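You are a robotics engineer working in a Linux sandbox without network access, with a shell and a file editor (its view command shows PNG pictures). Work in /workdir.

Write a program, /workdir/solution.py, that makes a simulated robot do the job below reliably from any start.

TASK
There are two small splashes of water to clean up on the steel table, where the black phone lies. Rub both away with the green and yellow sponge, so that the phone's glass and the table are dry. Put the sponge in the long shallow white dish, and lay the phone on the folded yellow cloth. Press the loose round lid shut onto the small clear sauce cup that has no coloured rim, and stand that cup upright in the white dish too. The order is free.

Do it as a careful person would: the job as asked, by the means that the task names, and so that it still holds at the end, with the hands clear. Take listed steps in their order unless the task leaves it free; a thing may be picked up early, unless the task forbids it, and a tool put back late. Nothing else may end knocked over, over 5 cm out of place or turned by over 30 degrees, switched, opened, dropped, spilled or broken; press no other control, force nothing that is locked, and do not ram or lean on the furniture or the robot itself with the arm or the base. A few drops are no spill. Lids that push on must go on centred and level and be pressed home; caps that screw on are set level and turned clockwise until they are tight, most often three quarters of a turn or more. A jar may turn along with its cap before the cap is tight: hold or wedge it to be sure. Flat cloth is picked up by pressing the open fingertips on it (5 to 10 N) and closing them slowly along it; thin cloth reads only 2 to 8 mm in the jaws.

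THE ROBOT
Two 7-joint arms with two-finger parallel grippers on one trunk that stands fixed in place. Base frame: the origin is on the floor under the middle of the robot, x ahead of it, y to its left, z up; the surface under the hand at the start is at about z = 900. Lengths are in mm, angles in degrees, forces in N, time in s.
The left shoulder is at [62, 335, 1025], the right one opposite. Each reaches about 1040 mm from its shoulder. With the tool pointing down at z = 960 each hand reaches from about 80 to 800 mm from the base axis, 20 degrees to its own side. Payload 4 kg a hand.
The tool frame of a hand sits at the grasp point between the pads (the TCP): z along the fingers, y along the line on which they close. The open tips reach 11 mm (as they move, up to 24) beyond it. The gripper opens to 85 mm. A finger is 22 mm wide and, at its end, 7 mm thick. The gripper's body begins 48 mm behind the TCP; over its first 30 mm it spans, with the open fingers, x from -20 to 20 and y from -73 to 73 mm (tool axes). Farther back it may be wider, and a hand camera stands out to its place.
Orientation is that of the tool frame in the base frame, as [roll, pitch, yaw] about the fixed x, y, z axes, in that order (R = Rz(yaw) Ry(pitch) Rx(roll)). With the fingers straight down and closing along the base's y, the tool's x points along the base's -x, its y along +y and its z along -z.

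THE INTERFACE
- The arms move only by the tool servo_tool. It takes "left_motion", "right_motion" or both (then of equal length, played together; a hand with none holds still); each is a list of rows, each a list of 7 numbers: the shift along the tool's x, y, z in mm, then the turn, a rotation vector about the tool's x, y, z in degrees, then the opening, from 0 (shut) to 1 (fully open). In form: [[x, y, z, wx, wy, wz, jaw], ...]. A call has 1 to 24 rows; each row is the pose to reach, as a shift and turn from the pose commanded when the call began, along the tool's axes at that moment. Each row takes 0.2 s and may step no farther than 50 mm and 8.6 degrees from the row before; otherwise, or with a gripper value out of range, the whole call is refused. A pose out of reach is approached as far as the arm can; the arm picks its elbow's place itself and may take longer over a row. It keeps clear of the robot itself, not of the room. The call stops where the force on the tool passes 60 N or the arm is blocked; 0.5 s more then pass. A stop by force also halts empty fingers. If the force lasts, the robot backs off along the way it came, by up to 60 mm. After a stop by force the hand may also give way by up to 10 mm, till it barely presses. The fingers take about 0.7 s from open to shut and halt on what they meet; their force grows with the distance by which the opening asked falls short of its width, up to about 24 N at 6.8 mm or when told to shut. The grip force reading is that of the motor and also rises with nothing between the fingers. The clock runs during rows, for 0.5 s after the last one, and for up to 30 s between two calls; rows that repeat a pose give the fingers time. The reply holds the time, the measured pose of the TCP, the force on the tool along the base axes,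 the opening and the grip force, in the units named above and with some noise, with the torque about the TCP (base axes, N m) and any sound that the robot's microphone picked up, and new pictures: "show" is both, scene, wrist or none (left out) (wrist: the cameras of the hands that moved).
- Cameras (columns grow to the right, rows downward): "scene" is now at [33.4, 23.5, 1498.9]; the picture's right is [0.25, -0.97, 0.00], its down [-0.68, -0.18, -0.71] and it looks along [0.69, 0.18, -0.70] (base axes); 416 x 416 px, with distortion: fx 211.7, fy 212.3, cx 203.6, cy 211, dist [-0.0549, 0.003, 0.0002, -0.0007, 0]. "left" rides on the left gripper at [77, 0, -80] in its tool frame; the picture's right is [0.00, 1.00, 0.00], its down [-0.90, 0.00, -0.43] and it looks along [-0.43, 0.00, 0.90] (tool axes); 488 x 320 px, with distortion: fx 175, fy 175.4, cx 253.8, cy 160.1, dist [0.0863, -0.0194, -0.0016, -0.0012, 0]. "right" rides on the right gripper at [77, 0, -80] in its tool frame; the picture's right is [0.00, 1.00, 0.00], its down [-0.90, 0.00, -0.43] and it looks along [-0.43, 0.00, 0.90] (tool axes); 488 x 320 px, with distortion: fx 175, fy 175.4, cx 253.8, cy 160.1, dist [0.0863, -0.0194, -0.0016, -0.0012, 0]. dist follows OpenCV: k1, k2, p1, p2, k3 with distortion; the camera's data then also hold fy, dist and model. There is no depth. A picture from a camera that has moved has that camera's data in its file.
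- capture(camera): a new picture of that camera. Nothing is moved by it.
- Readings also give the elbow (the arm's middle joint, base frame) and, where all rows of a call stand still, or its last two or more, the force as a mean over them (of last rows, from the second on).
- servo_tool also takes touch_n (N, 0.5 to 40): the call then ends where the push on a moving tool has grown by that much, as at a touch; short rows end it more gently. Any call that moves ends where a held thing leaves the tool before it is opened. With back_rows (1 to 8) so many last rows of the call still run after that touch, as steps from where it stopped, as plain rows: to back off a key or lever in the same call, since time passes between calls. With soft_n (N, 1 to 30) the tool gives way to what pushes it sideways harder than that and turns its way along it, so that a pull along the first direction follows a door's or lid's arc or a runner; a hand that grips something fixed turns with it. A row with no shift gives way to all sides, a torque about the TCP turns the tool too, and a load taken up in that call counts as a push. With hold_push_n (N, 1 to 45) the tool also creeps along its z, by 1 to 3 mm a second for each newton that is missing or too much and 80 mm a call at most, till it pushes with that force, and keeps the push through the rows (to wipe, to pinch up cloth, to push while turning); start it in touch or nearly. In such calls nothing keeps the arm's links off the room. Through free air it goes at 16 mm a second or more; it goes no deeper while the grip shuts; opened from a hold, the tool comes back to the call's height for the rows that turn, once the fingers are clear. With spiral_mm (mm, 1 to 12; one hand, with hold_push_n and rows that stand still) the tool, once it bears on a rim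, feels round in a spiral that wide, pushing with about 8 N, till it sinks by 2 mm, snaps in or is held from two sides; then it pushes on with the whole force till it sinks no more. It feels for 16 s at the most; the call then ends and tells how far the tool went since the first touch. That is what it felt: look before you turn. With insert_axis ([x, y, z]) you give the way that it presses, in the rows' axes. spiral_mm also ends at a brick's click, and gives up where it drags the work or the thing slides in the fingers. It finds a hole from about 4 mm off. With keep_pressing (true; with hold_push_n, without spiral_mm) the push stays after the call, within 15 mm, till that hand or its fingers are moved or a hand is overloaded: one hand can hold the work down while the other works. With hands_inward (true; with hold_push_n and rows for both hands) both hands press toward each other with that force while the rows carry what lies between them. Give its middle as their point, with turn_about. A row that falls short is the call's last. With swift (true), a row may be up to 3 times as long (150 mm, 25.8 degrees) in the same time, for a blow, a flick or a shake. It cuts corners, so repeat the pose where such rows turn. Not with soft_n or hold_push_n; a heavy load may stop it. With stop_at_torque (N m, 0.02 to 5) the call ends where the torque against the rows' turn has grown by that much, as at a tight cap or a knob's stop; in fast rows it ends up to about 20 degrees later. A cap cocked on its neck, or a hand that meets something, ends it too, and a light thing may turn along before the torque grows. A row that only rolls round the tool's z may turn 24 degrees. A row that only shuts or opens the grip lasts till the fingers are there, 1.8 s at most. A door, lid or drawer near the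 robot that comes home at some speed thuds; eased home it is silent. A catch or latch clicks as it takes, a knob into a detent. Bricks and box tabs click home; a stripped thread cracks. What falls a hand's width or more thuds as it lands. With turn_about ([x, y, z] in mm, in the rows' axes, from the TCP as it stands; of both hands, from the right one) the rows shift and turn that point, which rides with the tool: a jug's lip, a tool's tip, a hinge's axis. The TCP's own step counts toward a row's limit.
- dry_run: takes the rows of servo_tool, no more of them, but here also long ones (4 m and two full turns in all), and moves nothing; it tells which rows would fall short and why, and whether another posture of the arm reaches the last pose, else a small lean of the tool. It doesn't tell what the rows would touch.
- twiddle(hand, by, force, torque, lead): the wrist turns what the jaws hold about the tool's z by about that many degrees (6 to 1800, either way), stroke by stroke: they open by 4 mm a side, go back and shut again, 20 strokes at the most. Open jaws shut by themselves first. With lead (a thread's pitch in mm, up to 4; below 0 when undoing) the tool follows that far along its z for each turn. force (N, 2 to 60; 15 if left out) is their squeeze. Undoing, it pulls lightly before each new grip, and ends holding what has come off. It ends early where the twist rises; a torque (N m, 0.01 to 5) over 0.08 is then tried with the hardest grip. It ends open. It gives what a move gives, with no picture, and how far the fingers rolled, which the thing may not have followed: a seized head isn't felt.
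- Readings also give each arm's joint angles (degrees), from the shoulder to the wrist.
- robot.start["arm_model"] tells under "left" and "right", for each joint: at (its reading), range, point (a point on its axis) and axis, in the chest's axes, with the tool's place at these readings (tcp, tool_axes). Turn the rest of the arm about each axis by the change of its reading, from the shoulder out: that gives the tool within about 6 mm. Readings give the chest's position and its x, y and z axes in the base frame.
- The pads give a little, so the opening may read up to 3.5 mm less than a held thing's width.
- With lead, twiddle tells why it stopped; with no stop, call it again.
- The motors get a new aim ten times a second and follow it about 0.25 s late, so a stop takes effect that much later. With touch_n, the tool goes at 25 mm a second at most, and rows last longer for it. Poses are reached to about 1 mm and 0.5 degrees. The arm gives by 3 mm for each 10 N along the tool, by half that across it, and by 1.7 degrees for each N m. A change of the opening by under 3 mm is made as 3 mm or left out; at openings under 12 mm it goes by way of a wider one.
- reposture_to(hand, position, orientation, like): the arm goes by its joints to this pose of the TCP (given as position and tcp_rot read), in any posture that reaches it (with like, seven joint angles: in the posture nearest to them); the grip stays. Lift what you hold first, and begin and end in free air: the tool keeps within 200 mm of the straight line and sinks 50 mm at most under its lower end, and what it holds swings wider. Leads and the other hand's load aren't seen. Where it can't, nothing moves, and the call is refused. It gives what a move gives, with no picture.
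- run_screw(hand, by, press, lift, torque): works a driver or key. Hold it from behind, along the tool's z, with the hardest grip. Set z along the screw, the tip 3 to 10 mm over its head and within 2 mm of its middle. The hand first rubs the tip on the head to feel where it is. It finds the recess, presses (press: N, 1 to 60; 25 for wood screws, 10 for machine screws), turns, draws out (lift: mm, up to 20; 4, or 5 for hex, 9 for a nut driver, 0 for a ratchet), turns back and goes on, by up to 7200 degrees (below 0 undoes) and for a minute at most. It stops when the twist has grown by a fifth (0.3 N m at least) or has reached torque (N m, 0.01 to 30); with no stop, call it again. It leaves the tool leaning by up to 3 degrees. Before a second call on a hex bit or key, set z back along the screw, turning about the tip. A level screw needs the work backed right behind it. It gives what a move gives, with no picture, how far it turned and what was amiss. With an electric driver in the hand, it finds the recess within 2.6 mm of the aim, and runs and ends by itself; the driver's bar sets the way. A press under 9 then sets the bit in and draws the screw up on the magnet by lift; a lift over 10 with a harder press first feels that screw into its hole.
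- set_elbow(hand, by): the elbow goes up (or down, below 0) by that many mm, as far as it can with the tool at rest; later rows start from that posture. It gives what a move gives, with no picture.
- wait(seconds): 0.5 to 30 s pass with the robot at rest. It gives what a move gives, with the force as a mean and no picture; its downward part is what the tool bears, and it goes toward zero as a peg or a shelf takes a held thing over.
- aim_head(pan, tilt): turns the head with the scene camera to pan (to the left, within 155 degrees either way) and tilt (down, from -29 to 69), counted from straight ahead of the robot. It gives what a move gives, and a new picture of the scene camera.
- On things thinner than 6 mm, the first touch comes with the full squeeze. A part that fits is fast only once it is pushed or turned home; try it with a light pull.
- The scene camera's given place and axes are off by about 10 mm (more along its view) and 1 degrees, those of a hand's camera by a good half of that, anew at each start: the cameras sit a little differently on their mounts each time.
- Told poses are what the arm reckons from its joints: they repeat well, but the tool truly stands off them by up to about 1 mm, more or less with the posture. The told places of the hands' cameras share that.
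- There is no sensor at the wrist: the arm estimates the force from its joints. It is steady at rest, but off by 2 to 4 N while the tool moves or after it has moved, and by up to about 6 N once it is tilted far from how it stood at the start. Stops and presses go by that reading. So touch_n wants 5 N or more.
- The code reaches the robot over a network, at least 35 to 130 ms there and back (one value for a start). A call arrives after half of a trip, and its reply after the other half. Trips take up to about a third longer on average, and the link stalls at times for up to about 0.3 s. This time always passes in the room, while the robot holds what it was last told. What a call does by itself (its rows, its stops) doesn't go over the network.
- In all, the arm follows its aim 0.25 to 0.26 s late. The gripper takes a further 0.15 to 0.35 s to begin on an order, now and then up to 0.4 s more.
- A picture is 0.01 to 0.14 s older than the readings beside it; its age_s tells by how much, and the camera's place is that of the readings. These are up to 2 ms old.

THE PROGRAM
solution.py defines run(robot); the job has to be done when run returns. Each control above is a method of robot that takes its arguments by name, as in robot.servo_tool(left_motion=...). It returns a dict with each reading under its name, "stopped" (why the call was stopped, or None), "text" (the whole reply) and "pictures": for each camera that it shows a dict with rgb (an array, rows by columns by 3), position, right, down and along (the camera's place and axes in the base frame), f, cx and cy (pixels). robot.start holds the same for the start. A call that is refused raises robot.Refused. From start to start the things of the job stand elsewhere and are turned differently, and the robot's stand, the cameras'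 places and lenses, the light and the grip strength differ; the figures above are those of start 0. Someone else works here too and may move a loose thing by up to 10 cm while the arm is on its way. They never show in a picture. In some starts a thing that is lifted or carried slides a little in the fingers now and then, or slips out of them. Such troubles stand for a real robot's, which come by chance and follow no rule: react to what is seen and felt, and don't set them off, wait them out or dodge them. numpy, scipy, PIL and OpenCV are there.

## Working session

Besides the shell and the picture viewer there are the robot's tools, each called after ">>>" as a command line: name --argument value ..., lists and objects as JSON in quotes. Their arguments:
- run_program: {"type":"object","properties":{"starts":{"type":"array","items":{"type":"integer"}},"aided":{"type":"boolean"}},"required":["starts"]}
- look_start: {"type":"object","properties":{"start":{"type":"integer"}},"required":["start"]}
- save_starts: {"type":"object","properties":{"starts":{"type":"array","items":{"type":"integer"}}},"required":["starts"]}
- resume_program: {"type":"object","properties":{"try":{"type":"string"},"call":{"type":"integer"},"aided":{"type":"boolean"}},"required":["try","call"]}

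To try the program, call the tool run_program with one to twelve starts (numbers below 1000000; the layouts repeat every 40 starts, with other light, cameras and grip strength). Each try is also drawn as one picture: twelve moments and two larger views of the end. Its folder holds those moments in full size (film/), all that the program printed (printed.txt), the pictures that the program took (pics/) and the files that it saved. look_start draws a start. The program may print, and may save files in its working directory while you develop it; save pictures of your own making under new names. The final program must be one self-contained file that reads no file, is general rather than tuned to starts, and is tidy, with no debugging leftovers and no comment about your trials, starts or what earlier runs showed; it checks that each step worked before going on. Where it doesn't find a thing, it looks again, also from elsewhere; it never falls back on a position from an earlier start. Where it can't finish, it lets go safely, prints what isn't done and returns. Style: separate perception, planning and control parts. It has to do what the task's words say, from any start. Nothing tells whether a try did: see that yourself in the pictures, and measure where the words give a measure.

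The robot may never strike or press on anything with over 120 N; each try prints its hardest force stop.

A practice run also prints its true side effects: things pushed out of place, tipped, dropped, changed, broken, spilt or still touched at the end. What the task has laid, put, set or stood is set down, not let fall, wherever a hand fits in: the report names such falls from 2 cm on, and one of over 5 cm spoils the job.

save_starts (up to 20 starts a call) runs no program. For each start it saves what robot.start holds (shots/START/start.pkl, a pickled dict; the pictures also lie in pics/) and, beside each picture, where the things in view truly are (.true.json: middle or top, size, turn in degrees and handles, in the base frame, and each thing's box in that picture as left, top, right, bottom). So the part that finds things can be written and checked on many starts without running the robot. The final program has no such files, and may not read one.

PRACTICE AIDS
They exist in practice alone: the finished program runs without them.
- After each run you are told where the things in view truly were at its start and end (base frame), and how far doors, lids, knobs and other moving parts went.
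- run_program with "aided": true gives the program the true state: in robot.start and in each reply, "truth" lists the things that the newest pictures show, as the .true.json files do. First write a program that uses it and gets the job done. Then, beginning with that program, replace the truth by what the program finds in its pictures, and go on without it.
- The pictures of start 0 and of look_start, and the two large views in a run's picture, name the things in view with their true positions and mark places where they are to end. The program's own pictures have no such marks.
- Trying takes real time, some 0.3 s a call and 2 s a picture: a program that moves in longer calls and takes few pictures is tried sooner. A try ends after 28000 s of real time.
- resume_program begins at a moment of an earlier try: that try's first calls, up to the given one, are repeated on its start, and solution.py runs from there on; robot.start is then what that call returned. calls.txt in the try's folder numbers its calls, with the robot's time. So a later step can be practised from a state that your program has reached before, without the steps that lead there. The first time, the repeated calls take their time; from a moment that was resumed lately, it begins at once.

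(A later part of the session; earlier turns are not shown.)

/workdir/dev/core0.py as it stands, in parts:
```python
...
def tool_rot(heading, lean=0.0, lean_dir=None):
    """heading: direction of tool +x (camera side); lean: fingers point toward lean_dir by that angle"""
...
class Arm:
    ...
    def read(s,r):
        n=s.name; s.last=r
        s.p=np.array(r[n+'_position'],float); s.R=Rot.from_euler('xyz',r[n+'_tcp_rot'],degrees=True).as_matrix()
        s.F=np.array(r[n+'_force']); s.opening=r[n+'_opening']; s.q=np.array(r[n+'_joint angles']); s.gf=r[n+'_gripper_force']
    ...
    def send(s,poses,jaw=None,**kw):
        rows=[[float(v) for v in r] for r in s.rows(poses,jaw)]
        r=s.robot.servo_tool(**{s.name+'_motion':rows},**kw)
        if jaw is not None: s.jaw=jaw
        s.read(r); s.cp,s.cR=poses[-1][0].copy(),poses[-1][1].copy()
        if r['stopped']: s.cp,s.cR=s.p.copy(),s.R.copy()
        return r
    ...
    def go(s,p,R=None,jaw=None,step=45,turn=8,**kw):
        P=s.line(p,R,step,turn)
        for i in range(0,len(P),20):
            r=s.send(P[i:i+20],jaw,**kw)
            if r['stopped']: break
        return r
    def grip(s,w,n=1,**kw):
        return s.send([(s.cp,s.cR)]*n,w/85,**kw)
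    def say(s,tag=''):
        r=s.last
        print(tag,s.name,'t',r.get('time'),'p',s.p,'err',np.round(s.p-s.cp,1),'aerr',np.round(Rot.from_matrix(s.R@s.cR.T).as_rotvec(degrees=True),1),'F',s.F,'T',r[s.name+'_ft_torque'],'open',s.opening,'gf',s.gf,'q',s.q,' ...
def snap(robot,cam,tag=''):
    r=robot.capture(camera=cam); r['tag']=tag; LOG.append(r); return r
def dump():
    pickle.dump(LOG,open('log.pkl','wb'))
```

```bash
cd /workdir; ls -R runs/004_start0 | head -70; head -c 2500 runs/004_start0/printed.txt; cat runs/004_start0/calls.txt | head
```

```text
runs/004_start0:
calls.txt
film
film.png
log.pkl
pics
printed.txt
solution.py

runs/004_start0/film:
00_0s.png
01_6s.png
02_12s.png
03_12s.png
04_14s.png
05_19s.png
06_26s.png
07_31s.png
08_38s.png
09_38s.png
10_43s.png
11_44s.png

runs/004_start0/pics:
000_left.json
000_left.png
000_right.json
000_right.png
000_scene.json
000_scene.png
007_scene.json
007_scene.png
009_right.json
009_right.png
012_right.json
012_right.png
014_right.json
014_right.png
016_right.json
016_right.png
018_right.json
018_right.png
021_right.json
021_right.png
023_right.json
023_right.png
027_left.json
027_left.png
029_left.json
029_left.png
032_left.json
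032_left.png
034_left.json
034_left.png
037_left.json
037_left.png
 left t 3.5 p [ 399.9  420.6 1199.7] err [-0.1  0.6 -0.3] aerr [ 0.1  0.1 -0.1] F [ 1.4 -0.6  0.1] T [0.08, 0.21, -0.03] open 85.1 gf 0.0 q [ -5.3   5.9  11.4  72.   -1.  102.3 106.5] stop None
time: 3.5
left_position: [399.9, 420.6, 1199.7]
left_tcp_rot: [179.9, 0.1, -90.1]
left_force: [1.4, -0.6, 0.1]
left_ft_torque: [0.08, 0.21, -0.03]
left_opening: 85.1
left_gripper_force: 0.0
left_joint angles: [-5.3, 5.9, 11.4, 72.0, -1.0, 102.3, 106.5]
left_elbow: [104.0, 340.0, 1443.0]
right_position: [438.9, -136.9, 1138.1]
right_tcp_rot: [179.9, 0.1, 180.0]
right_force: [1.3, 0.7, -0.4]
right_ft_torque: [-0.12, 0.24, 0.04]
right_opening: 85.1
right_gripper_force: 0.0
right_joint angles: [4.8, 18.2, -33.0, 70.7, 9.8, 93.7, 144.3]
right_elbow: [187.9, -326.1, 1425.9]
left joints allow a turn about the tool's z of: [70.0, -280.0]
chest position: [0.1, -0.1, 1024.8]
chest axes: [[1.0, 0.0, 0.0], [0.0, 1.0, 0.0], [0.0, 0.0, 1.0]]
head pan, tilt: [14.7, 44.6]
 right t 6.5 p [ 399.9 -380.5 1219.4] err [-0.1 -0.5 -0.6] aerr [ 0.4 -0.1  0.1] F [ 1.8  2.9 -0.4] T [-0.33, 0.3, 0.0] open 85.1 gf 0.0 q [-17.5   6.  -10.   68.3   0.7 105.8  97.8] stop None
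 left t 9.5 p [ 400.3  450.2 1200.4] err [0.3 0.2 0.4] aerr [-0.1 -0.1  0.1] F [-0.4 -0.3  0.5] T [0.05, -0.08, 0.05] open 85.1 gf 0.1 q [ -3.6   7.1  19.6  70.8  -2.5 102.4  22.4] stop None
 right t 12.4 p [ 399.9 -420.2 1220.1] err [-0.1 -0.2  0.1] aerr [ 0.1 -0.1  0. ] F [ 3.   4.  -0.5] T [-0.56, 0.6, 0.11] open 85.1 gf 0.1 q [-1.55e+01  6.70e+00 -3.00e-01  6.72e+01 -1.00e-01  1.06e+02  1.52e+01] stop None
time: 13.6
left_position: [400.3, 450.2, 1200.2]
left_tcp_rot: [179.9, -0.1, -0.1]
left_force: [-0.5, -0.2, 0.1]
left_ft_torque: [0.03, -0.09, 0.05]
left_opening: 85.1
left_gripper_force: 0.1
left_joint angles: [-3.6, 7.1, 19.5, 70.8, -2.5, 102.4, 22.5]
left_elbow: [114.1, 339.0, 1442.0]
right_position: [400.0, -420.0, 1220.1]
right_tcp_rot: [-179.9, -0.1, 0.1]
right_force: [3.1, 3.9, -0.4]
right_ft_torque: [-0.52, 0.57, 0.11]
right_opening: 85.1
right_gripper_force: 0.1
right_joint angles: [-15.5, 6.7, -0.3, 67.2, -0.1, 106.0, 15.2]
right_elbow: [106.0, -348.1, 1443.2]
chest position: [0.1, -0.1, 1024.8]
chest axes: [[1.0, 0.0, 0.0], [0.0, 1.0, 0.0], [0.0, 0.0, 1.0]]
head pan, tilt: [0.0, 44.9]
 right t 16.6 p [ 549.9 -151.3 1150.7] err [-0.1 -1.3  0.7] aerr [ 0.1 -0.1  0.1] F [1.1 0.8 0.6] T [0.01, 0.23, 0.09] open 85.1 gf 0.0 q [ 16.   31.2  -9.   45.4   4.7 103.5 -22.5] stop None
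 right t 18.8 p [ 599.8 -100.  11511 3.5 s servo_tool
2 6.5 s servo_tool
3 9.5 s servo_tool
4 12.4 s servo_tool
5 13.6 s aim_head
6 16.6 s servo_tool
7 16.6 s capture
8 18.8 s servo_tool
9 18.8 s capture
10 20.0 s servo_tool
```

View /workdir/runs/004_start0/film.png

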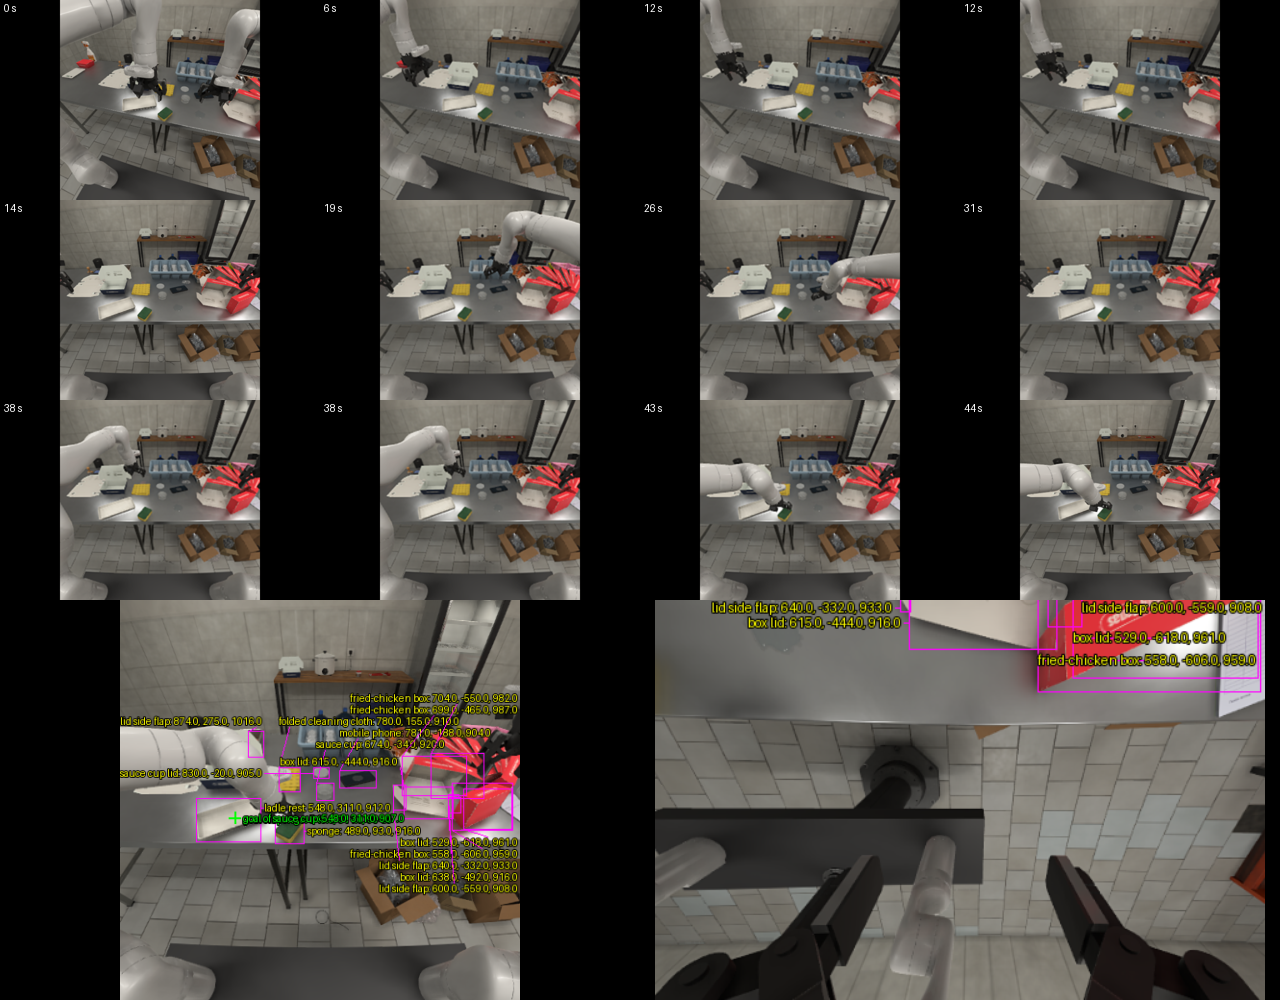

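```bash
cd /workdir; cat > dev/sheet.py <<'E'
import sys,cv2,glob,numpy as np,os
# sheet.py out scale ncols files...
out=sys.argv[1]; sc=float(sys.argv[2]); n=int(sys.argv[3])
ims=[]
for f in sys.argv[4:]:
    im=cv2.imread(f); im=cv2.resize(im,None,fx=sc,fy=sc,interpolation=cv2.INTER_CUBIC if sc>1 else cv2.INTER_AREA)
    cv2.putText(im,os.path.basename(f)[:-4],(4,16),0,0.55,(0,255,255),2); ims.append(im)
H=max(i.shape[0] for i in ims);W=max(i.shape[1] for i in ims)
ims=[cv2.copyMakeBorder(i,0,H-i.shape[0],0,W-i.shape[1],0) for i in ims]
while len(ims)%n: ims.append(ims[0]*0)
cv2.imwrite(out,np.vstack([np.hstack(ims[i:i+n]) for i in range(0,len(ims),n)]))
E
cd runs/004_start0/pics; python3 ../../../dev/sheet.py ../../../dev/v.png 1.3 3 0{09,12,14,16,18,21,23}_right.png 0{27,29,32,34,37}_left.png;  python3 ../../../dev/sheet.py ../../../dev/v2.png 2.5 1 007_scene.png
```

```text
(no output)
```

View /workdir/dev/v.png

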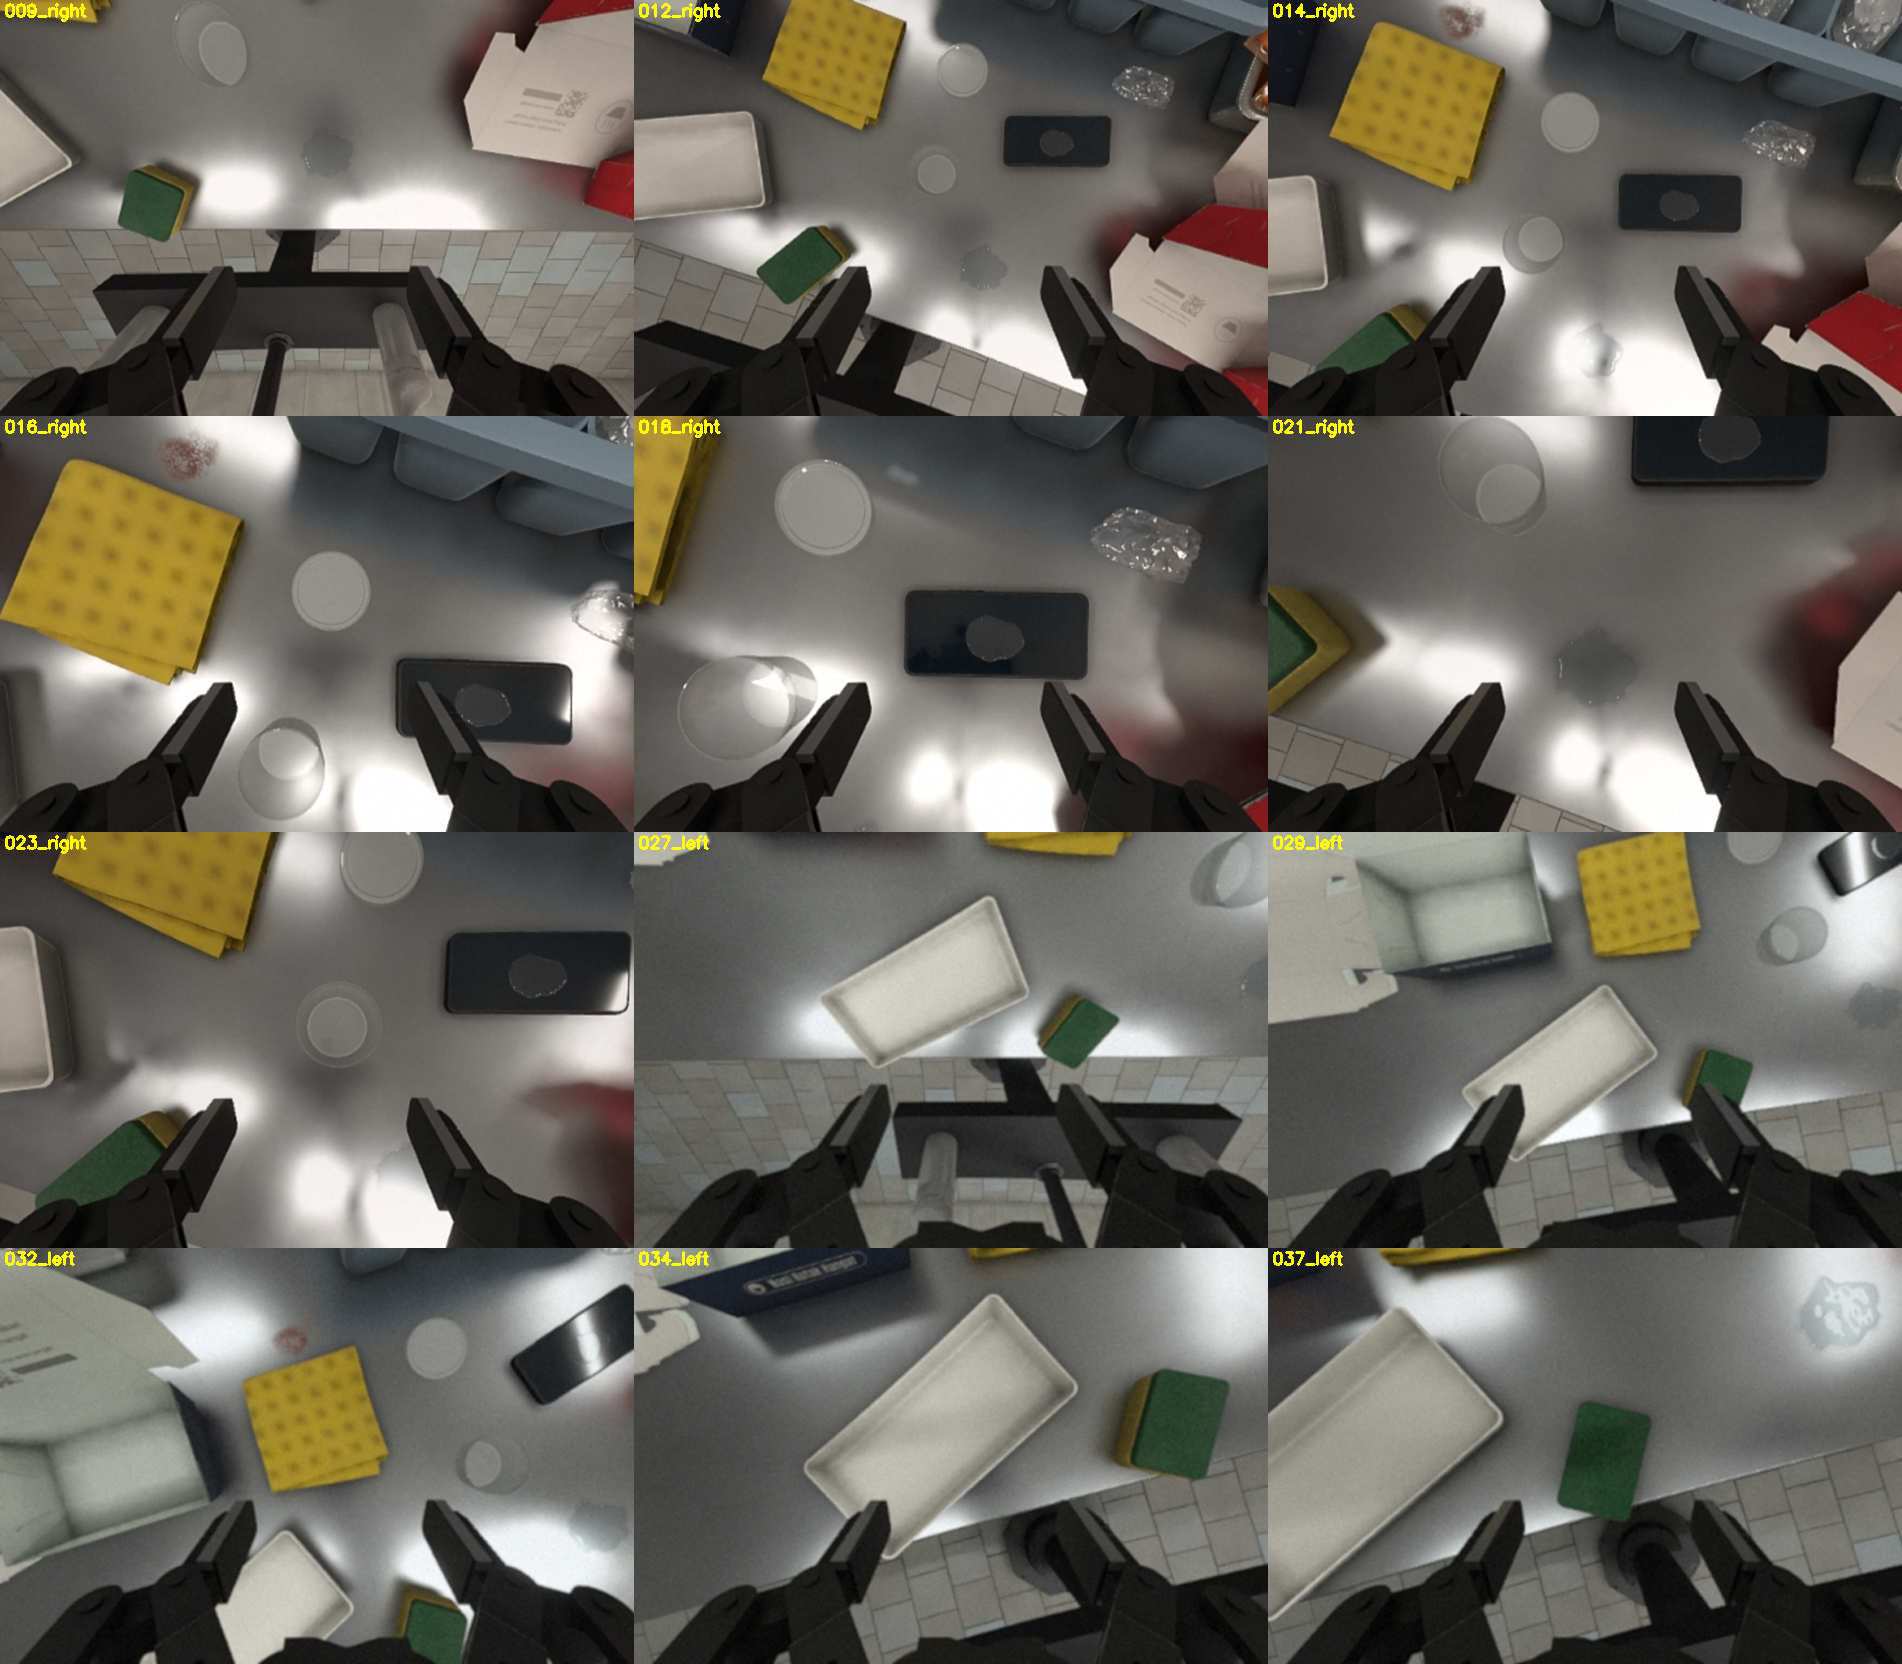

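View /workdir/dev/v2.png

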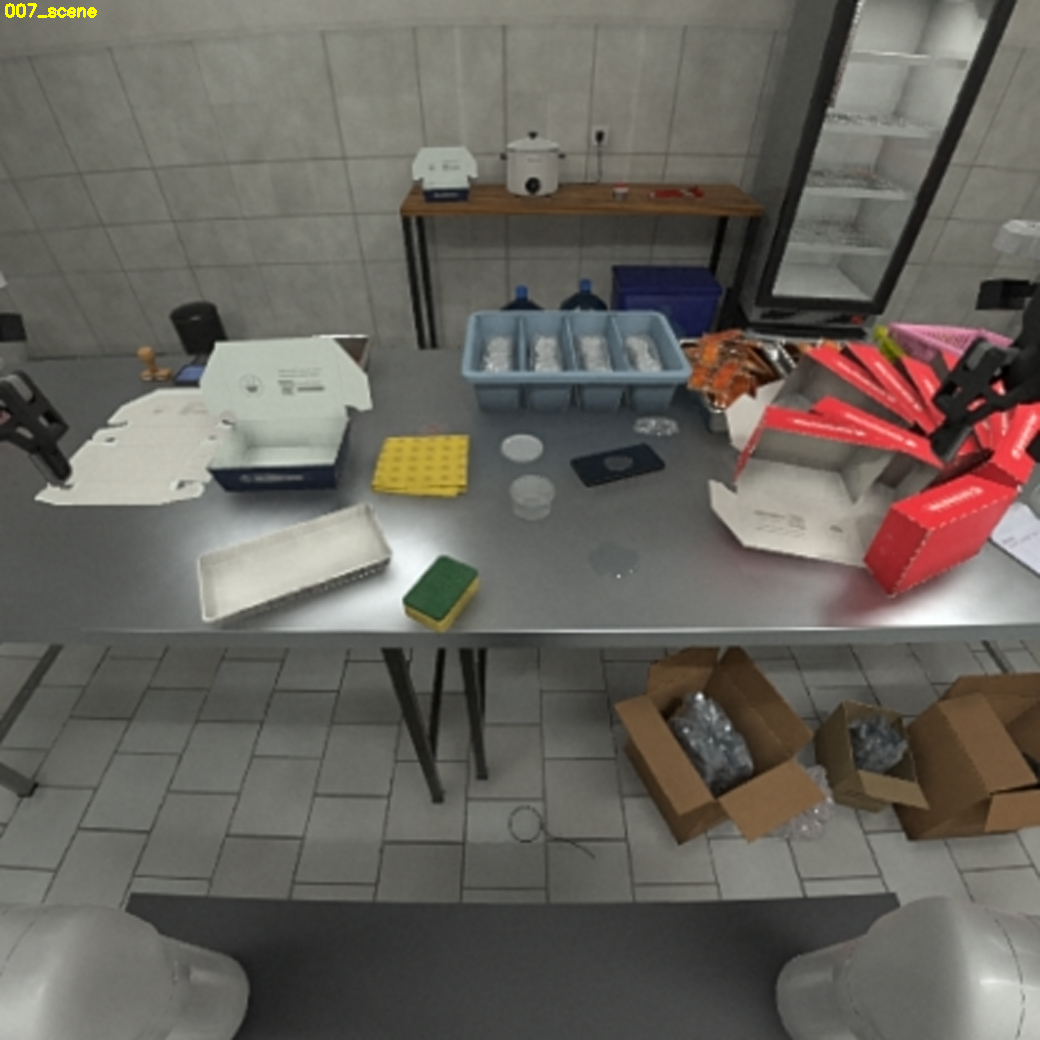

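```bash
cd /workdir; cat > dev/vis0.py <<'E'
import numpy as np, cv2, pickle
def project(p,X):
    D=X-np.asarray(p['position']); z=D@p['along']; x=(D@p['right'])/z; y=(D@p['down'])/z
    k1,k2,p1,p2,k3=p['dist']; r2=x*x+y*y; s=1+r2*(k1+r2*(k2+r2*k3))
    u=p['f']*(x*s+2*p1*x*y+p2*(r2+2*x*x))+p['cx']; v=p['fy']*(y*s+p1*(r2+2*y*y)+2*p2*x*y)+p['cy']
    bad=(z<=1)|(r2>3.2); u[bad]=-99; v[bad]=-99
    return u,v
def ortho(p,x0,x1,y0,y1,z=900,res=1.0):
    xs=np.arange(x1,x0,-res); ys=np.arange(y1,y0,-res)
    X=np.stack(np.broadcast_arrays(xs[:,None],ys[None,:],z),-1).astype(float)
    u,v=project(p,X)
    return cv2.remap(p['rgb'],u.astype('f4'),v.astype('f4'),cv2.INTER_CUBIC)
def grid(im,x0,x1,y0,y1,res=1.0,step=100):
    im=im.copy()
    for x in range(int(np.ceil(x0/step)*step),int(x1),step):
        for y in range(int(np.ceil(y0/step)*step),int(y1),step):
            c=(int((y1-y)/res),int((x1-x)/res)); cv2.drawMarker(im,c,(0,255,0),0,7)
            cv2.putText(im,f'{x},{y}',(c[0]+3,c[1]-3),0,0.3,(0,255,0),1)
    return im
E
cd dev; python3 -c "
from vis0 import *
L=pickle.load(open('../runs/004_start0/log.pkl','rb'))
P=[list(r['pictures'].values())[0] for r in L[1:]]
B=(380,1050,-450,500)
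ims=[grid(ortho(P[i],*B),*B) for i in [0,2,3,9]]
cv2.imwrite('v.png',np.vstack([np.hstack(ims[:2]),np.hstack(ims[2:])])[:,:,::-1])
print(L[3]['truth'])
"
```

```text
[{'name': 'sponge', 'centre': [489.0, 93.0, 916.0], 'corners': [[543.0, 97.0, 903.0], [464.0, 141.0, 903.0], [435.0, 88.0, 903.0], [513.0, 45.0, 917.0]], 'top_z': 932.0}, {'name': 'ladle rest', 'top': [548.0, 311.0, 904.0], 'size': [112.0, 242.0], 'yaw': 27.0}, {'name': 'sauce cup', 'centre': [674.0, -34.0, 920.0], 'size': [70.0, 70.0, 39.0], 'yaw': 93.0, 'tilt': 0, 'foot_top_z': [900.0, 939.0]}, {'name': 'ladle rest', 'centre': [548.0, 311.0, 912.0], 'size': [130.0, 260.0, 25.0], 'yaw': 27.0, 'tilt': 0, 'foot_top_z': [900.0, 925.0]}, {'name': 'mobile phone', 'centre': [781.0, -188.0, 904.0], 'size': [74.0, 156.0, 9.0], 'yaw': 19.0, 'tilt': 0, 'foot_top_z': [900.0, 909.0]}, {'name': 'folded cleaning cloth', 'centre': [780.0, 155.0, 910.0], 'size': [161.0, 168.0, 20.0], 'yaw': -90.0, 'tilt': 0, 'foot_top_z': [899.0, 921.0]}, {'name': 'lid side flap', 'centre': [640.0, -332.0, 933.0], 'handles': [[657.0, -309.0, 944.0]], 'moves': 'turns', 'axis': [0.98, -0.18, 0.11], 'pivot': [594.0, -345.0, 920.0], 'now': 15.7, 'shut_open': [104.0, 0.0]}, {'name': 'sauce cup lid', 'centre': [830.0, -20.0, 905.0], 'size': [78.0, 78.0, 10.0], 'yaw': -90.0, 'tilt': 0, 'foot_top_z': [900.0, 909.0]}, {'name': 'fried-chicken box', 'centre': [699.0, -465.0, 987.0], 'size': [196.0, 123.0, 63.0], 'yaw': 80.0, 'tilt': 96, 'foot_top_z': [914.0, 1059.0]}, {'name': 'box lid', 'centre': [615.0, -444.0, 916.0], 'handles': [[555.0, -433.0, 910.0]], 'moves': 'turns', 'axis': [0.17, 0.98, 0.09], 'pivot': [659.0, -547.0, 915.0], 'now': 7.8, 'shut_open': [98.0, 0.0]}, {'name': 'crumpled wrapper', 'centre': [892.0, -275.0, 911.0], 'size': [85.0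, 50.0, 22.0], 'yaw': -90.0, 'tilt': 0, 'foot_top_z': [900.0, 922.0]}, {'name': 'lid side flap', 'centre': [845.0, -413.0, 964.0], 'handles': [[872.0, -405.0, 974.0]], 'moves': 'turns', 'axis': [0.64, -0.74, 0.21], 'pivot': [801.0, -396.0, 949.0], 'now': 1.9, 'shut_open': [104.0, 0.0]}]
```

View /workdir/dev/v.png

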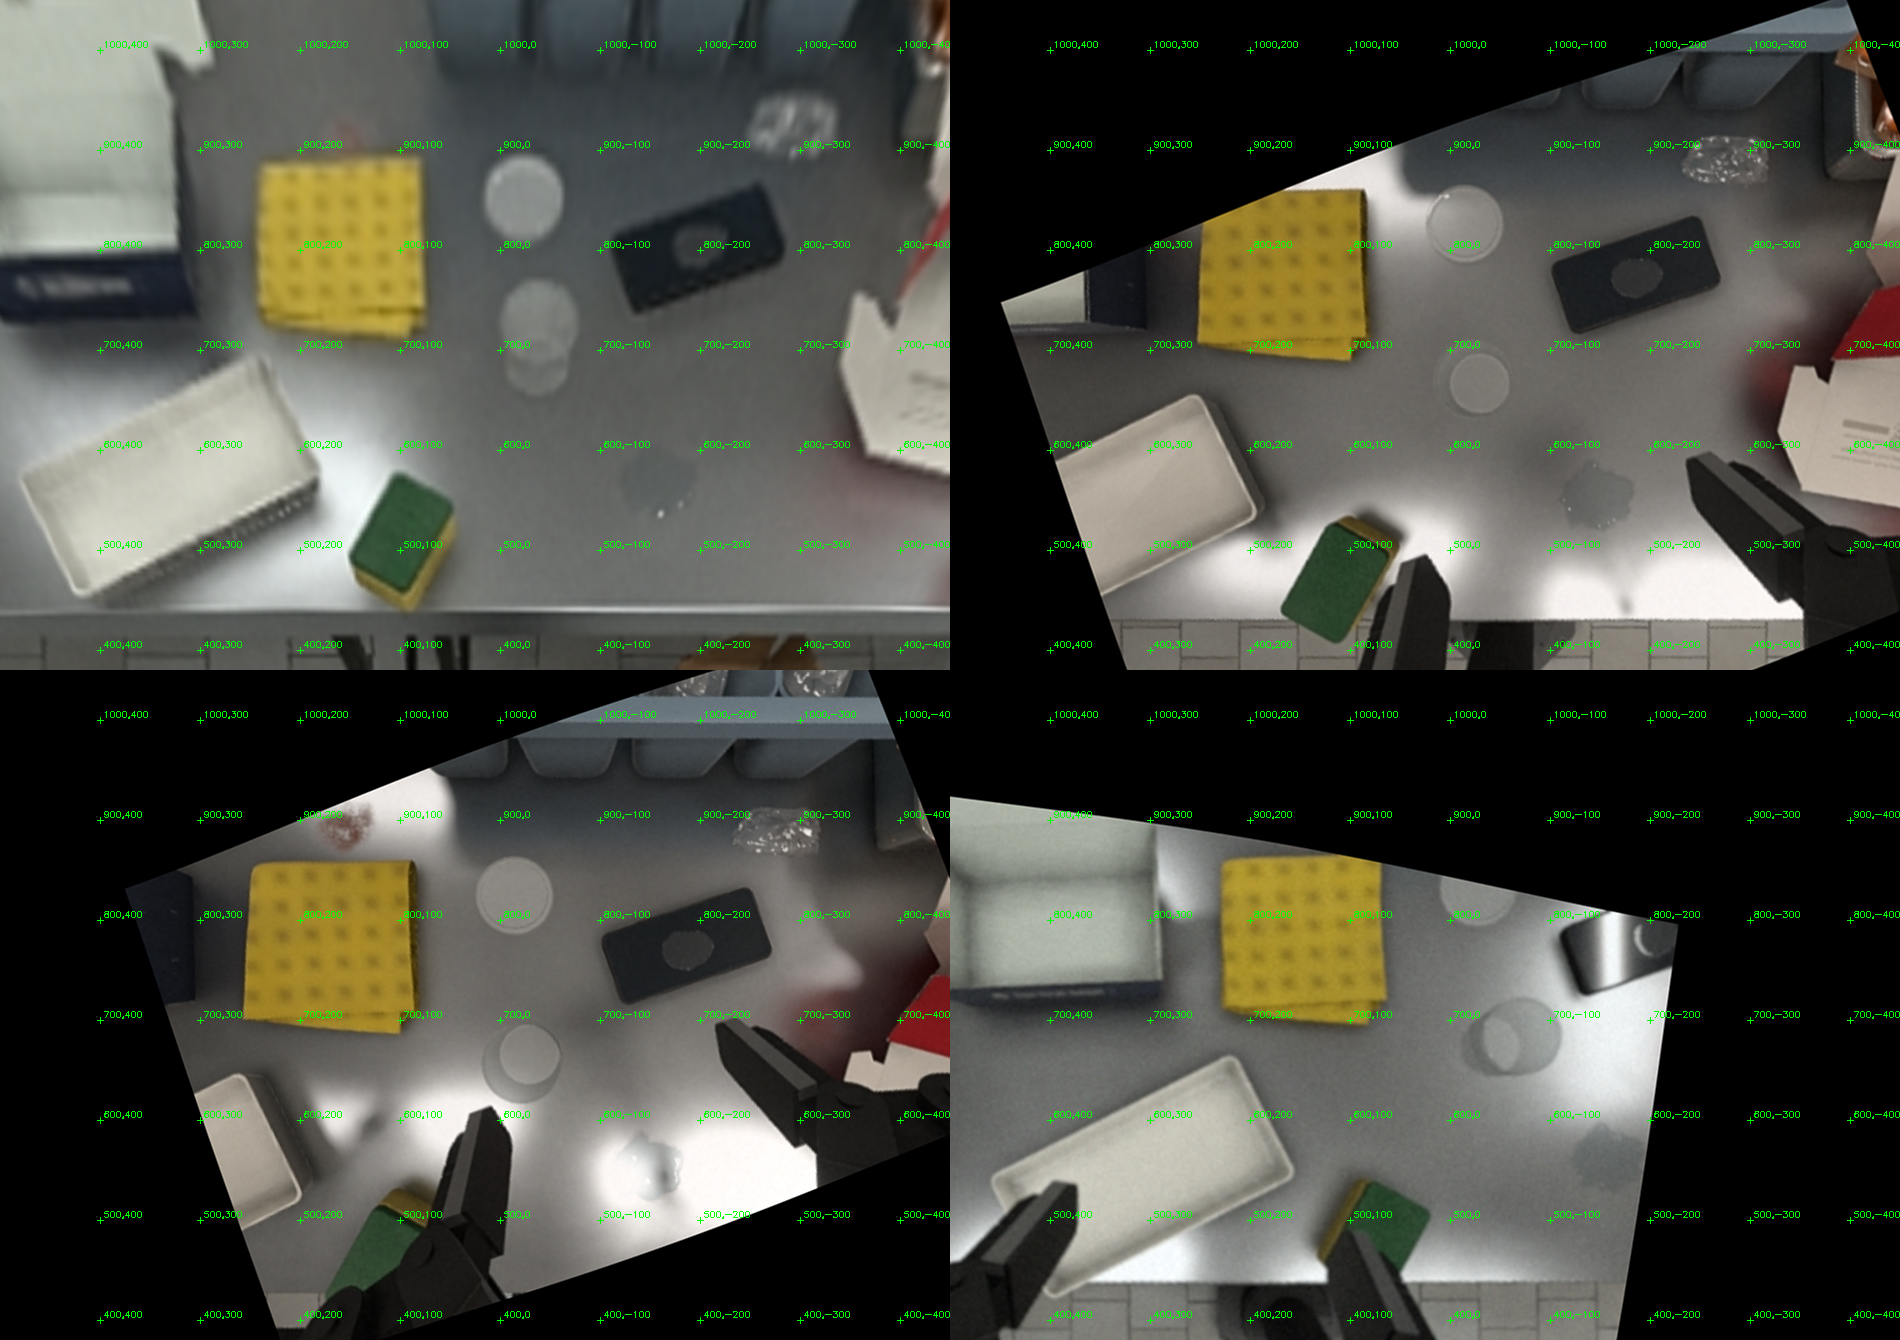

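```bash
cd /workdir; cat > dev/e2.py <<'E'
def run(robot):
    L=Arm(robot,'left'); R=Arm(robot,'right')
    np.set_printoptions(suppress=True,linewidth=250)
    V=tool_rot(0)
    R.go([500,-50,1100],V)
    for w in [85,74,50,0]:
        R.go([500,-50,935],V,jaw=w/85); R.grip(w,3); R.say('above')
        R.go([500,-50,895],V,step=2,touch_n=6); R.say('touch'); print(R.last['text'].split('chest pos')[0][-300:])
        r=robot.wait(seconds=0.6); R.read(r); R.say('rest')
        R.go([500,-50,935],V); R.say('up')
    V=tool_rot(-29)
    R.go([489,93,1000],V,jaw=1); 
    R.go([489,93,932],V); R.say('at sponge')
    for w in [62,56,50,45]:
        R.grip(w,2); R.say('grip%d'%w)
    snap(robot,'right')
    R.go([489,93,1000],V); R.say('lift'); snap(robot,'right')
    V=tool_rot(0)
    look=lambda:(R.go([500,-150,1010],tool_rot(0,25)),snap(robot,'right'))
    look()
    R.go([560,-150,960],V); R.go([560,-150,915],V,step=3,touch_n=6); R.say('touch'); snap(robot,'right'); snap(robot,'scene')
    z=R.p[2]
    look()
    for k in range(3):
        R.go([560,-150,960],V); R.go([560,-150,z],V,step=10)
        P=[(np.array([560,-150+30*math.sin(a),z]),V) for a in np.arange(1,13)*2*math.pi/12]
        R.send(P,hold_push_n=8); R.say('wipe'); print(R.last['text'].split('chest pos')[0][-300:])
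        R.cp=R.p.copy()
        R.go([560,-150,960],V)
        look()
    dump()
E
cat dev/core0.py dev/e2.py > solution.py
```

```text
(no output)
```

>>> resume_program --try "runs/004_start0" --call 5 --aided true

```text
start 0: the program ran to its end; ended at 88 s after 56 calls; force stops 0; side effects: sponge is still touched; picture: runs/005_start0/film.png
truly, at the start (base frame, mm): sponge middle [489.0, 93.0, 916.0]; ladle rest top [548.0, 311.0, 904.0], turned 27.0 degrees; sauce cup middle [674.0, -34.0, 920.0], turned 93.0 degrees; ladle rest middle [548.0, 311.0, 912.0], turned 27.0 degrees; mobile phone middle [781.0, -188.0, 904.0], turned 19.0 degrees; folded cleaning cloth middle [780.0, 155.0, 910.0], turned -90.0 degrees; lid side flap middle [640.0, -332.0, 933.0], turned to 15.7 degrees (shut 104.0, open 0.0); box lid middle [615.0, -444.0, 916.0], turned to 7.8 degrees (shut 98.0, open 0.0); fried-chicken box middle [699.0, -465.0, 987.0], turned 80.0 degrees
truly, at the end (base frame, mm): sponge middle [509.0, -148.0, 986.0]; ladle rest top [548.0, 311.0, 904.0], turned 27.0 degrees; sauce cup middle [674.0, -34.0, 920.0], turned 93.0 degrees; ladle rest middle [548.0, 311.0, 912.0], turned 27.0 degrees; mobile phone middle [781.0, -188.0, 904.0], turned 19.0 degrees; folded cleaning cloth middle [780.0, 155.0, 910.0], turned -90.0 degrees; lid side flap middle [640.0, -332.0, 933.0], turned to 15.7 degrees (shut 104.0, open 0.0); box lid middle [615.0, -444.0, 916.0], turned to 7.8 degrees (shut 98.0, open 0.0); sauce cup lid middle [830.0, -20.0, 905.0], turned -90.0 degrees; fried-chicken box middle [699.0, -465.0, 987.0], turned 80.0 degrees; box lid middle [638.0, -492.0, 916.0], turned to 9.8 degrees (shut 98.0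, open 0.0); box lid middle [760.0, -487.0, 935.0], turned to 1.5 degrees (shut 98.0, open 0.0); lid side flap middle [600.0, -559.0, 908.0], turned to 1.3 degrees (shut 104.0, open 0.0)
truly, parts that move: lid side flap turns from 104 (shut) to 0 (open) degrees: 15.7 at the start, 15.7 to 15.7 on the way, 15.7 at the end; box lid turns from 98 (shut) to 0 (open) degrees: 7.8 at the start, 7.8 to 7.8 on the way, 7.8 at the end; box lid turns from 98 (shut) to 0 (open) degrees: 98.4 at the start, 98.4 to 98.4 on the way, 98.4 at the end; lid side flap turns from 104 (shut) to 0 (open) degrees: 15.7 at the start, 15.7 to 15.7 on the way, 15.7 at the end; box lid turns from 98 (shut) to 0 (open) degrees: 7.8 at the start, 7.8 to 7.8 on the way, 7.8 at the end; box lid turns from 98 (shut) to 0 (open) degrees: 9.8 at the start, 9.8 to 9.8 on the way, 9.8 at the end; lid side flap turns from 104 (shut) to 0 (open) degrees: 1.3 at the start, 1.3 to 1.3 on the way, 1.3 at the end; lid side flap turns from 104 (shut) to 0 (open) degrees: 3.6 at the start, 3.6 to 3.6 on the way, 3.6 at the end
.6 q [ 42.   45.4  -5.5  59.3   4.2  75.4 -76. ] stop None
grip50 right t 52.0 p [489.9  93.  933.5] err [0.9 0.  1.5] aerr [-0.  -0.2 -0.1] F [ 0.5 -1.5  3.7] T [0.18, 0.16, -0.14] open 49.7 gf 6.1 q [ 42.   45.3  -5.5  59.3   4.2  75.4 -76. ] stop None
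grip45 right t 53.8 p [489.8  93.1 933.9] err [0.8 0.1 1.9] aerr [ 0.1  0.  -0.1] F [ 1.  -1.9  4.5] T [0.12, 0.18, 0.02] open 47.2 gf 6.3 q [ 41.9  45.4  -5.6  59.2   4.   75.6 -75.9] stop None
lift right t 54.9 p [ 488.6   92.7 1000.1] err [-0.4 -0.3  0.1] aerr [-0.  -0.2 -0.1] F [ 1.4  0.9 -1. ] T [-0.17, 0.23, -0.01] open 46.4 gf 5.3 q [ 42.4  43.4  -5.2  50.8   3.8  85.9 -75.6] stop None
touch right t 62.2 p [ 559.9 -150.1  938. ] err [0. 0. 0.] aerr [0. 0. 0.] F [-0.3 -0.5  1.5] T [0.19, -0.04, -0.01] open 46.8 gf 5.3 q [ 15.   35.3  -8.2  77.8   5.3  67.  -23.8] stop stopped in row 10 (right hand): the force on the tool changed by as much as was asked; the commanded pose now lies on the row's line, as far along as the tool got
wipe right t 70.0 p [ 561.1 -152.1  929.2] err [ 1.1 -2.1 -8.8] aerr [-0.3  0.  -0.2] F [ 0.  -3.5  7.7] T [0.03, 0.04, 0.21] open 47.2 gf 7.9 q [ 15.7  36.   -6.6  78.2   4.5  66.2 -23.1] stop None
rot: [179.7, 0.0, -0.2]
right_force: [0.0, -3.5, 7.7]
right_ft_torque: [0.03, 0.04, 0.21]
right_opening: 47.2
right_gripper_force: 7.9
right_joint angles: [15.7, 36.0, -6.6, 78.2, 4.5, 66.2, -23.1]
right_elbow: [298.9, -267.9, 1366.1]
right joints allow a turn about the tool's z of: [200.0, -240.0]

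wipe right t 77.9 p [ 560.3 -150.5  929. ] err [ 0.3 -0.5 -9. ] aerr [-0.2  0.  -0.2] F [-0.6 -3.9  6.3] T [-0.09, -0.2, 0.08] open 47.2 gf 7.1 q [ 16.5  35.9  -5.6  78.3   3.7  66.1 -22.7] stop None
t: [179.8, 0.0, -0.2]
right_force: [-0.6, -3.9, 6.3]
right_ft_torque: [-0.09, -0.2, 0.08]
right_opening: 47.2
right_gripper_force: 7.1
right_joint angles: [16.5, 35.9, -5.6, 78.3, 3.7, 66.1, -22.7]
right_elbow: [297.1, -265.1, 1365.9]
right joints allow a turn about the tool's z of: [200.0, -240.0]

wipe right t 85.9 p [ 559.6 -149.7  930.3] err [-0.4  0.3 -7.7] aerr [-0.3 -0.1 -0.2] F [ 1.8 -3.9  6.4] T [0.1, 0.21, -0.09] open 47.2 gf 7.2 q [ 17.3  35.7  -4.5  78.4   3.2  66.1 -22.5] stop None
ot: [179.7, -0.1, -0.2]
right_force: [1.8, -3.9, 6.4]
right_ft_torque: [0.1, 0.21, -0.09]
right_opening: 47.2
right_gripper_force: 7.2
right_joint angles: [17.3, 35.7, -4.5, 78.4, 3.2, 66.1, -22.5]
right_elbow: [295.0, -261.8, 1366.9]
right joints allow a turn about the tool's z of: [200.0, -240.0]
```

```bash
cd /workdir; grep -E "^(above|touch|rest|up|at sp|grip)" runs/005_start0/printed.txt | cut -c1-190; cd runs/005_start0/pics; ls *.png; python3 ../../../dev/sheet.py ../../../dev/v.png 1.2 3 $(ls *.png | grep -v ^00)
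```

```text
above right t 18.8 p [500.  -50.4 934.6] err [ 0.  -0.4 -0.4] aerr [-0.1  0.1  0. ] F [0.4 2.4 1.5] T [-0.3, 0.14, 0.13] open 85.1 gf 0.2 q [ 23.9  35.1 -14.4  79.9   9.   66.2 -39.4] stop N
touch right t 22.4 p [500.8 -50.1 910.7] err [0. 0. 0.] aerr [0. 0. 0.] F [0.6 2.5 1.7] T [-0.37, 0.13, 0.19] open 85.1 gf 0.3 q [ 24.   36.6 -14.   81.9   9.3  62.8 -39.6] stop stopped in r
rest right t 23.5 p [500.8 -50.  910.7] err [0.  0.1 0. ] aerr [0. 0. 0.] F [0.7 2.8 1.1] T [-0.38, 0.13, 0.18] open 85.1 gf 0.1 q [ 24.   36.6 -14.   81.9   9.3  62.8 -39.6] stop None
up right t 24.3 p [499.8 -49.9 934.9] err [-0.2  0.1 -0.1] aerr [-0.  0.  0.] F [ 0.   1.3 -0.5] T [-0.19, -0.07, 0.06] open 85.1 gf 0.1 q [ 24.   35.  -14.1  79.9   8.8  66.2 -39.3] stop No
above right t 27.0 p [499.7 -49.8 935.1] err [-0.3  0.2  0.1] aerr [ 0.  0. -0.] F [ 0.2  1.  -0.7] T [-0.15, 0.0, 0.06] open 74.0 gf 0.1 q [ 24.1  35.  -14.1  79.9   8.8  66.3 -39.3] stop N
touch right t 30.1 p [499.4 -49.7 914.7] err [0. 0. 0.] aerr [0. 0. 0.] F [-0.2  1.1  1.8] T [-0.11, 0.03, 0.16] open 74.3 gf 0.2 q [ 24.2  36.1 -13.8  81.8   9.1  63.2 -39.6] stop stopped i
rest right t 31.3 p [499.5 -49.6 914.8] err [0.1 0.1 0.1] aerr [ 0.  -0.1  0. ] F [-0.1  1.2  1.4] T [-0.1, 0.04, 0.15] open 74.3 gf 0.1 q [ 24.2  36.1 -13.8  81.8   9.1  63.2 -39.6] stop No
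up right t 32.0 p [500.  -50.3 935.4] err [ 0.  -0.3  0.4] aerr [ 0.  0. -0.] F [ 0.9  1.7 -0.3] T [-0.35, 0.2, 0.02] open 74.3 gf 0.0 q [ 24.1  34.9 -14.   80.    8.7  66.2 -39.1] stop None
above right t 34.4 p [500.  -50.2 935.4] err [ 0.  -0.2  0.4] aerr [ 0.  0. -0.] F [ 1.   1.7 -0.1] T [-0.35, 0.2, 0.02] open 50.0 gf 0.1 q [ 24.1  34.9 -14.   80.    8.7  66.2 -39.1] stop N
touch right t 37.0 p [500.6 -50.2 920.8] err [0. 0. 0.] aerr [0. 0. 0.] F [2.  0.9 1.4] T [-0.12, 0.45, 0.34] open 50.4 gf 0.1 q [ 24.2  35.8 -13.7  81.2   8.8  64.1 -39.3] stop stopped in r
rest right t 38.1 p [500.6 -50.  920.8] err [0.  0.2 0. ] aerr [0. 0. 0.] F [2.  1.2 0.6] T [-0.11, 0.43, 0.32] open 50.4 gf 0.0 q [ 24.2  35.8 -13.7  81.2   8.9  64.  -39.3] stop None
up right t 38.8 p [499.1 -50.3 934.4] err [-0.9 -0.3 -0.6] aerr [0. 0. 0.] F [ 1.2  0.1 -0.1] T [0.04, 0.26, 0.13] open 50.0 gf 0.1 q [ 24.2  34.8 -13.8  80.2   8.6  65.9 -39.1] stop None
above right t 41.4 p [499.2 -50.2 934.6] err [-0.8 -0.2 -0.4] aerr [0. 0. 0.] F [ 1.2  0.1 -0.1] T [0.04, 0.25, 0.14] open 0.0 gf 18.0 q [ 24.2  34.8 -13.8  80.2   8.6  66.  -39.1] stop None
touch right t 43.6 p [499.5 -50.1 923.7] err [0. 0. 0.] aerr [0. 0. 0.] F [ 0.4 -0.8  2.8] T [0.06, 0.09, 0.32] open 0.0 gf 17.8 q [ 24.3  35.5 -13.6  81.1   8.7  64.4 -39.2] stop stopped in
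rest right t 44.7 p [499.6 -50.  923.8] err [0.1 0.1 0.1] aerr [0. 0. 0.] F [ 0.5 -0.7  2.2] T [0.07, 0.08, 0.32] open 0.0 gf 17.6 q [ 24.3  35.5 -13.6  81.1   8.7  64.4 -39.2] stop None
up right t 45.5 p [500.6 -50.1 935.4] err [ 0.6 -0.1  0.4] aerr [ 0.  -0.1  0. ] F [ 0.   0.2 -2.5] T [-0.09, 0.12, -0.07] open 0.0 gf 17.1 q [ 24.2  34.8 -13.7  79.9   8.5  66.1 -39. ] stop
at sponge right t 47.8 p [489.4  92.9 933. ] err [ 0.4 -0.1  1. ] aerr [-0.  -0.1 -0.1] F [ 1.1 -1.5  1.2] T [0.23, 0.2, 0.12] open 85.1 gf 0.0 q [ 42.   45.4  -5.5  59.2   4.2  75.5 -76. ] 
grip62 right t 49.3 p [489.2  92.8 932.8] err [ 0.2 -0.2  0.8] aerr [-0.  -0.1 -0.1] F [ 1.2 -1.4  1. ] T [0.23, 0.2, 0.07] open 62.8 gf 1.3 q [ 42.   45.4  -5.5  59.3   4.2  75.5 -76. ] sto
grip56 right t 50.7 p [489.3  92.9 933.1] err [ 0.3 -0.1  1.1] aerr [-0.1 -0.2 -0.1] F [ 0.5 -1.3  2.9] T [0.28, 0.21, -0.01] open 57.2 gf 3.6 q [ 42.   45.4  -5.5  59.3   4.2  75.4 -76. ] s
grip50 right t 52.0 p [489.9  93.  933.5] err [0.9 0.  1.5] aerr [-0.  -0.2 -0.1] F [ 0.5 -1.5  3.7] T [0.18, 0.16, -0.14] open 49.7 gf 6.1 q [ 42.   45.3  -5.5  59.3   4.2  75.4 -76. ] stop
grip45 right t 53.8 p [489.8  93.1 933.9] err [0.8 0.1 1.9] aerr [ 0.1  0.  -0.1] F [ 1.  -1.9  4.5] T [0.12, 0.18, 0.02] open 47.2 gf 6.3 q [ 41.9  45.4  -5.6  59.2   4.   75.6 -75.9] stop 
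touch right t 62.2 p [ 559.9 -150.1  938. ] err [0. 0. 0.] aerr [0. 0. 0.] F [-0.3 -0.5  1.5] T [0.19, -0.04, -0.01] open 46.8 gf 5.3 q [ 15.   35.3  -8.2  77.8   5.3  67.  -23.8] stop stopp
007_scene.png
041_right.png
044_right.png
046_right.png
050_right.png
051_scene.png
053_right.png
060_right.png
067_right.png
075_right.png
```

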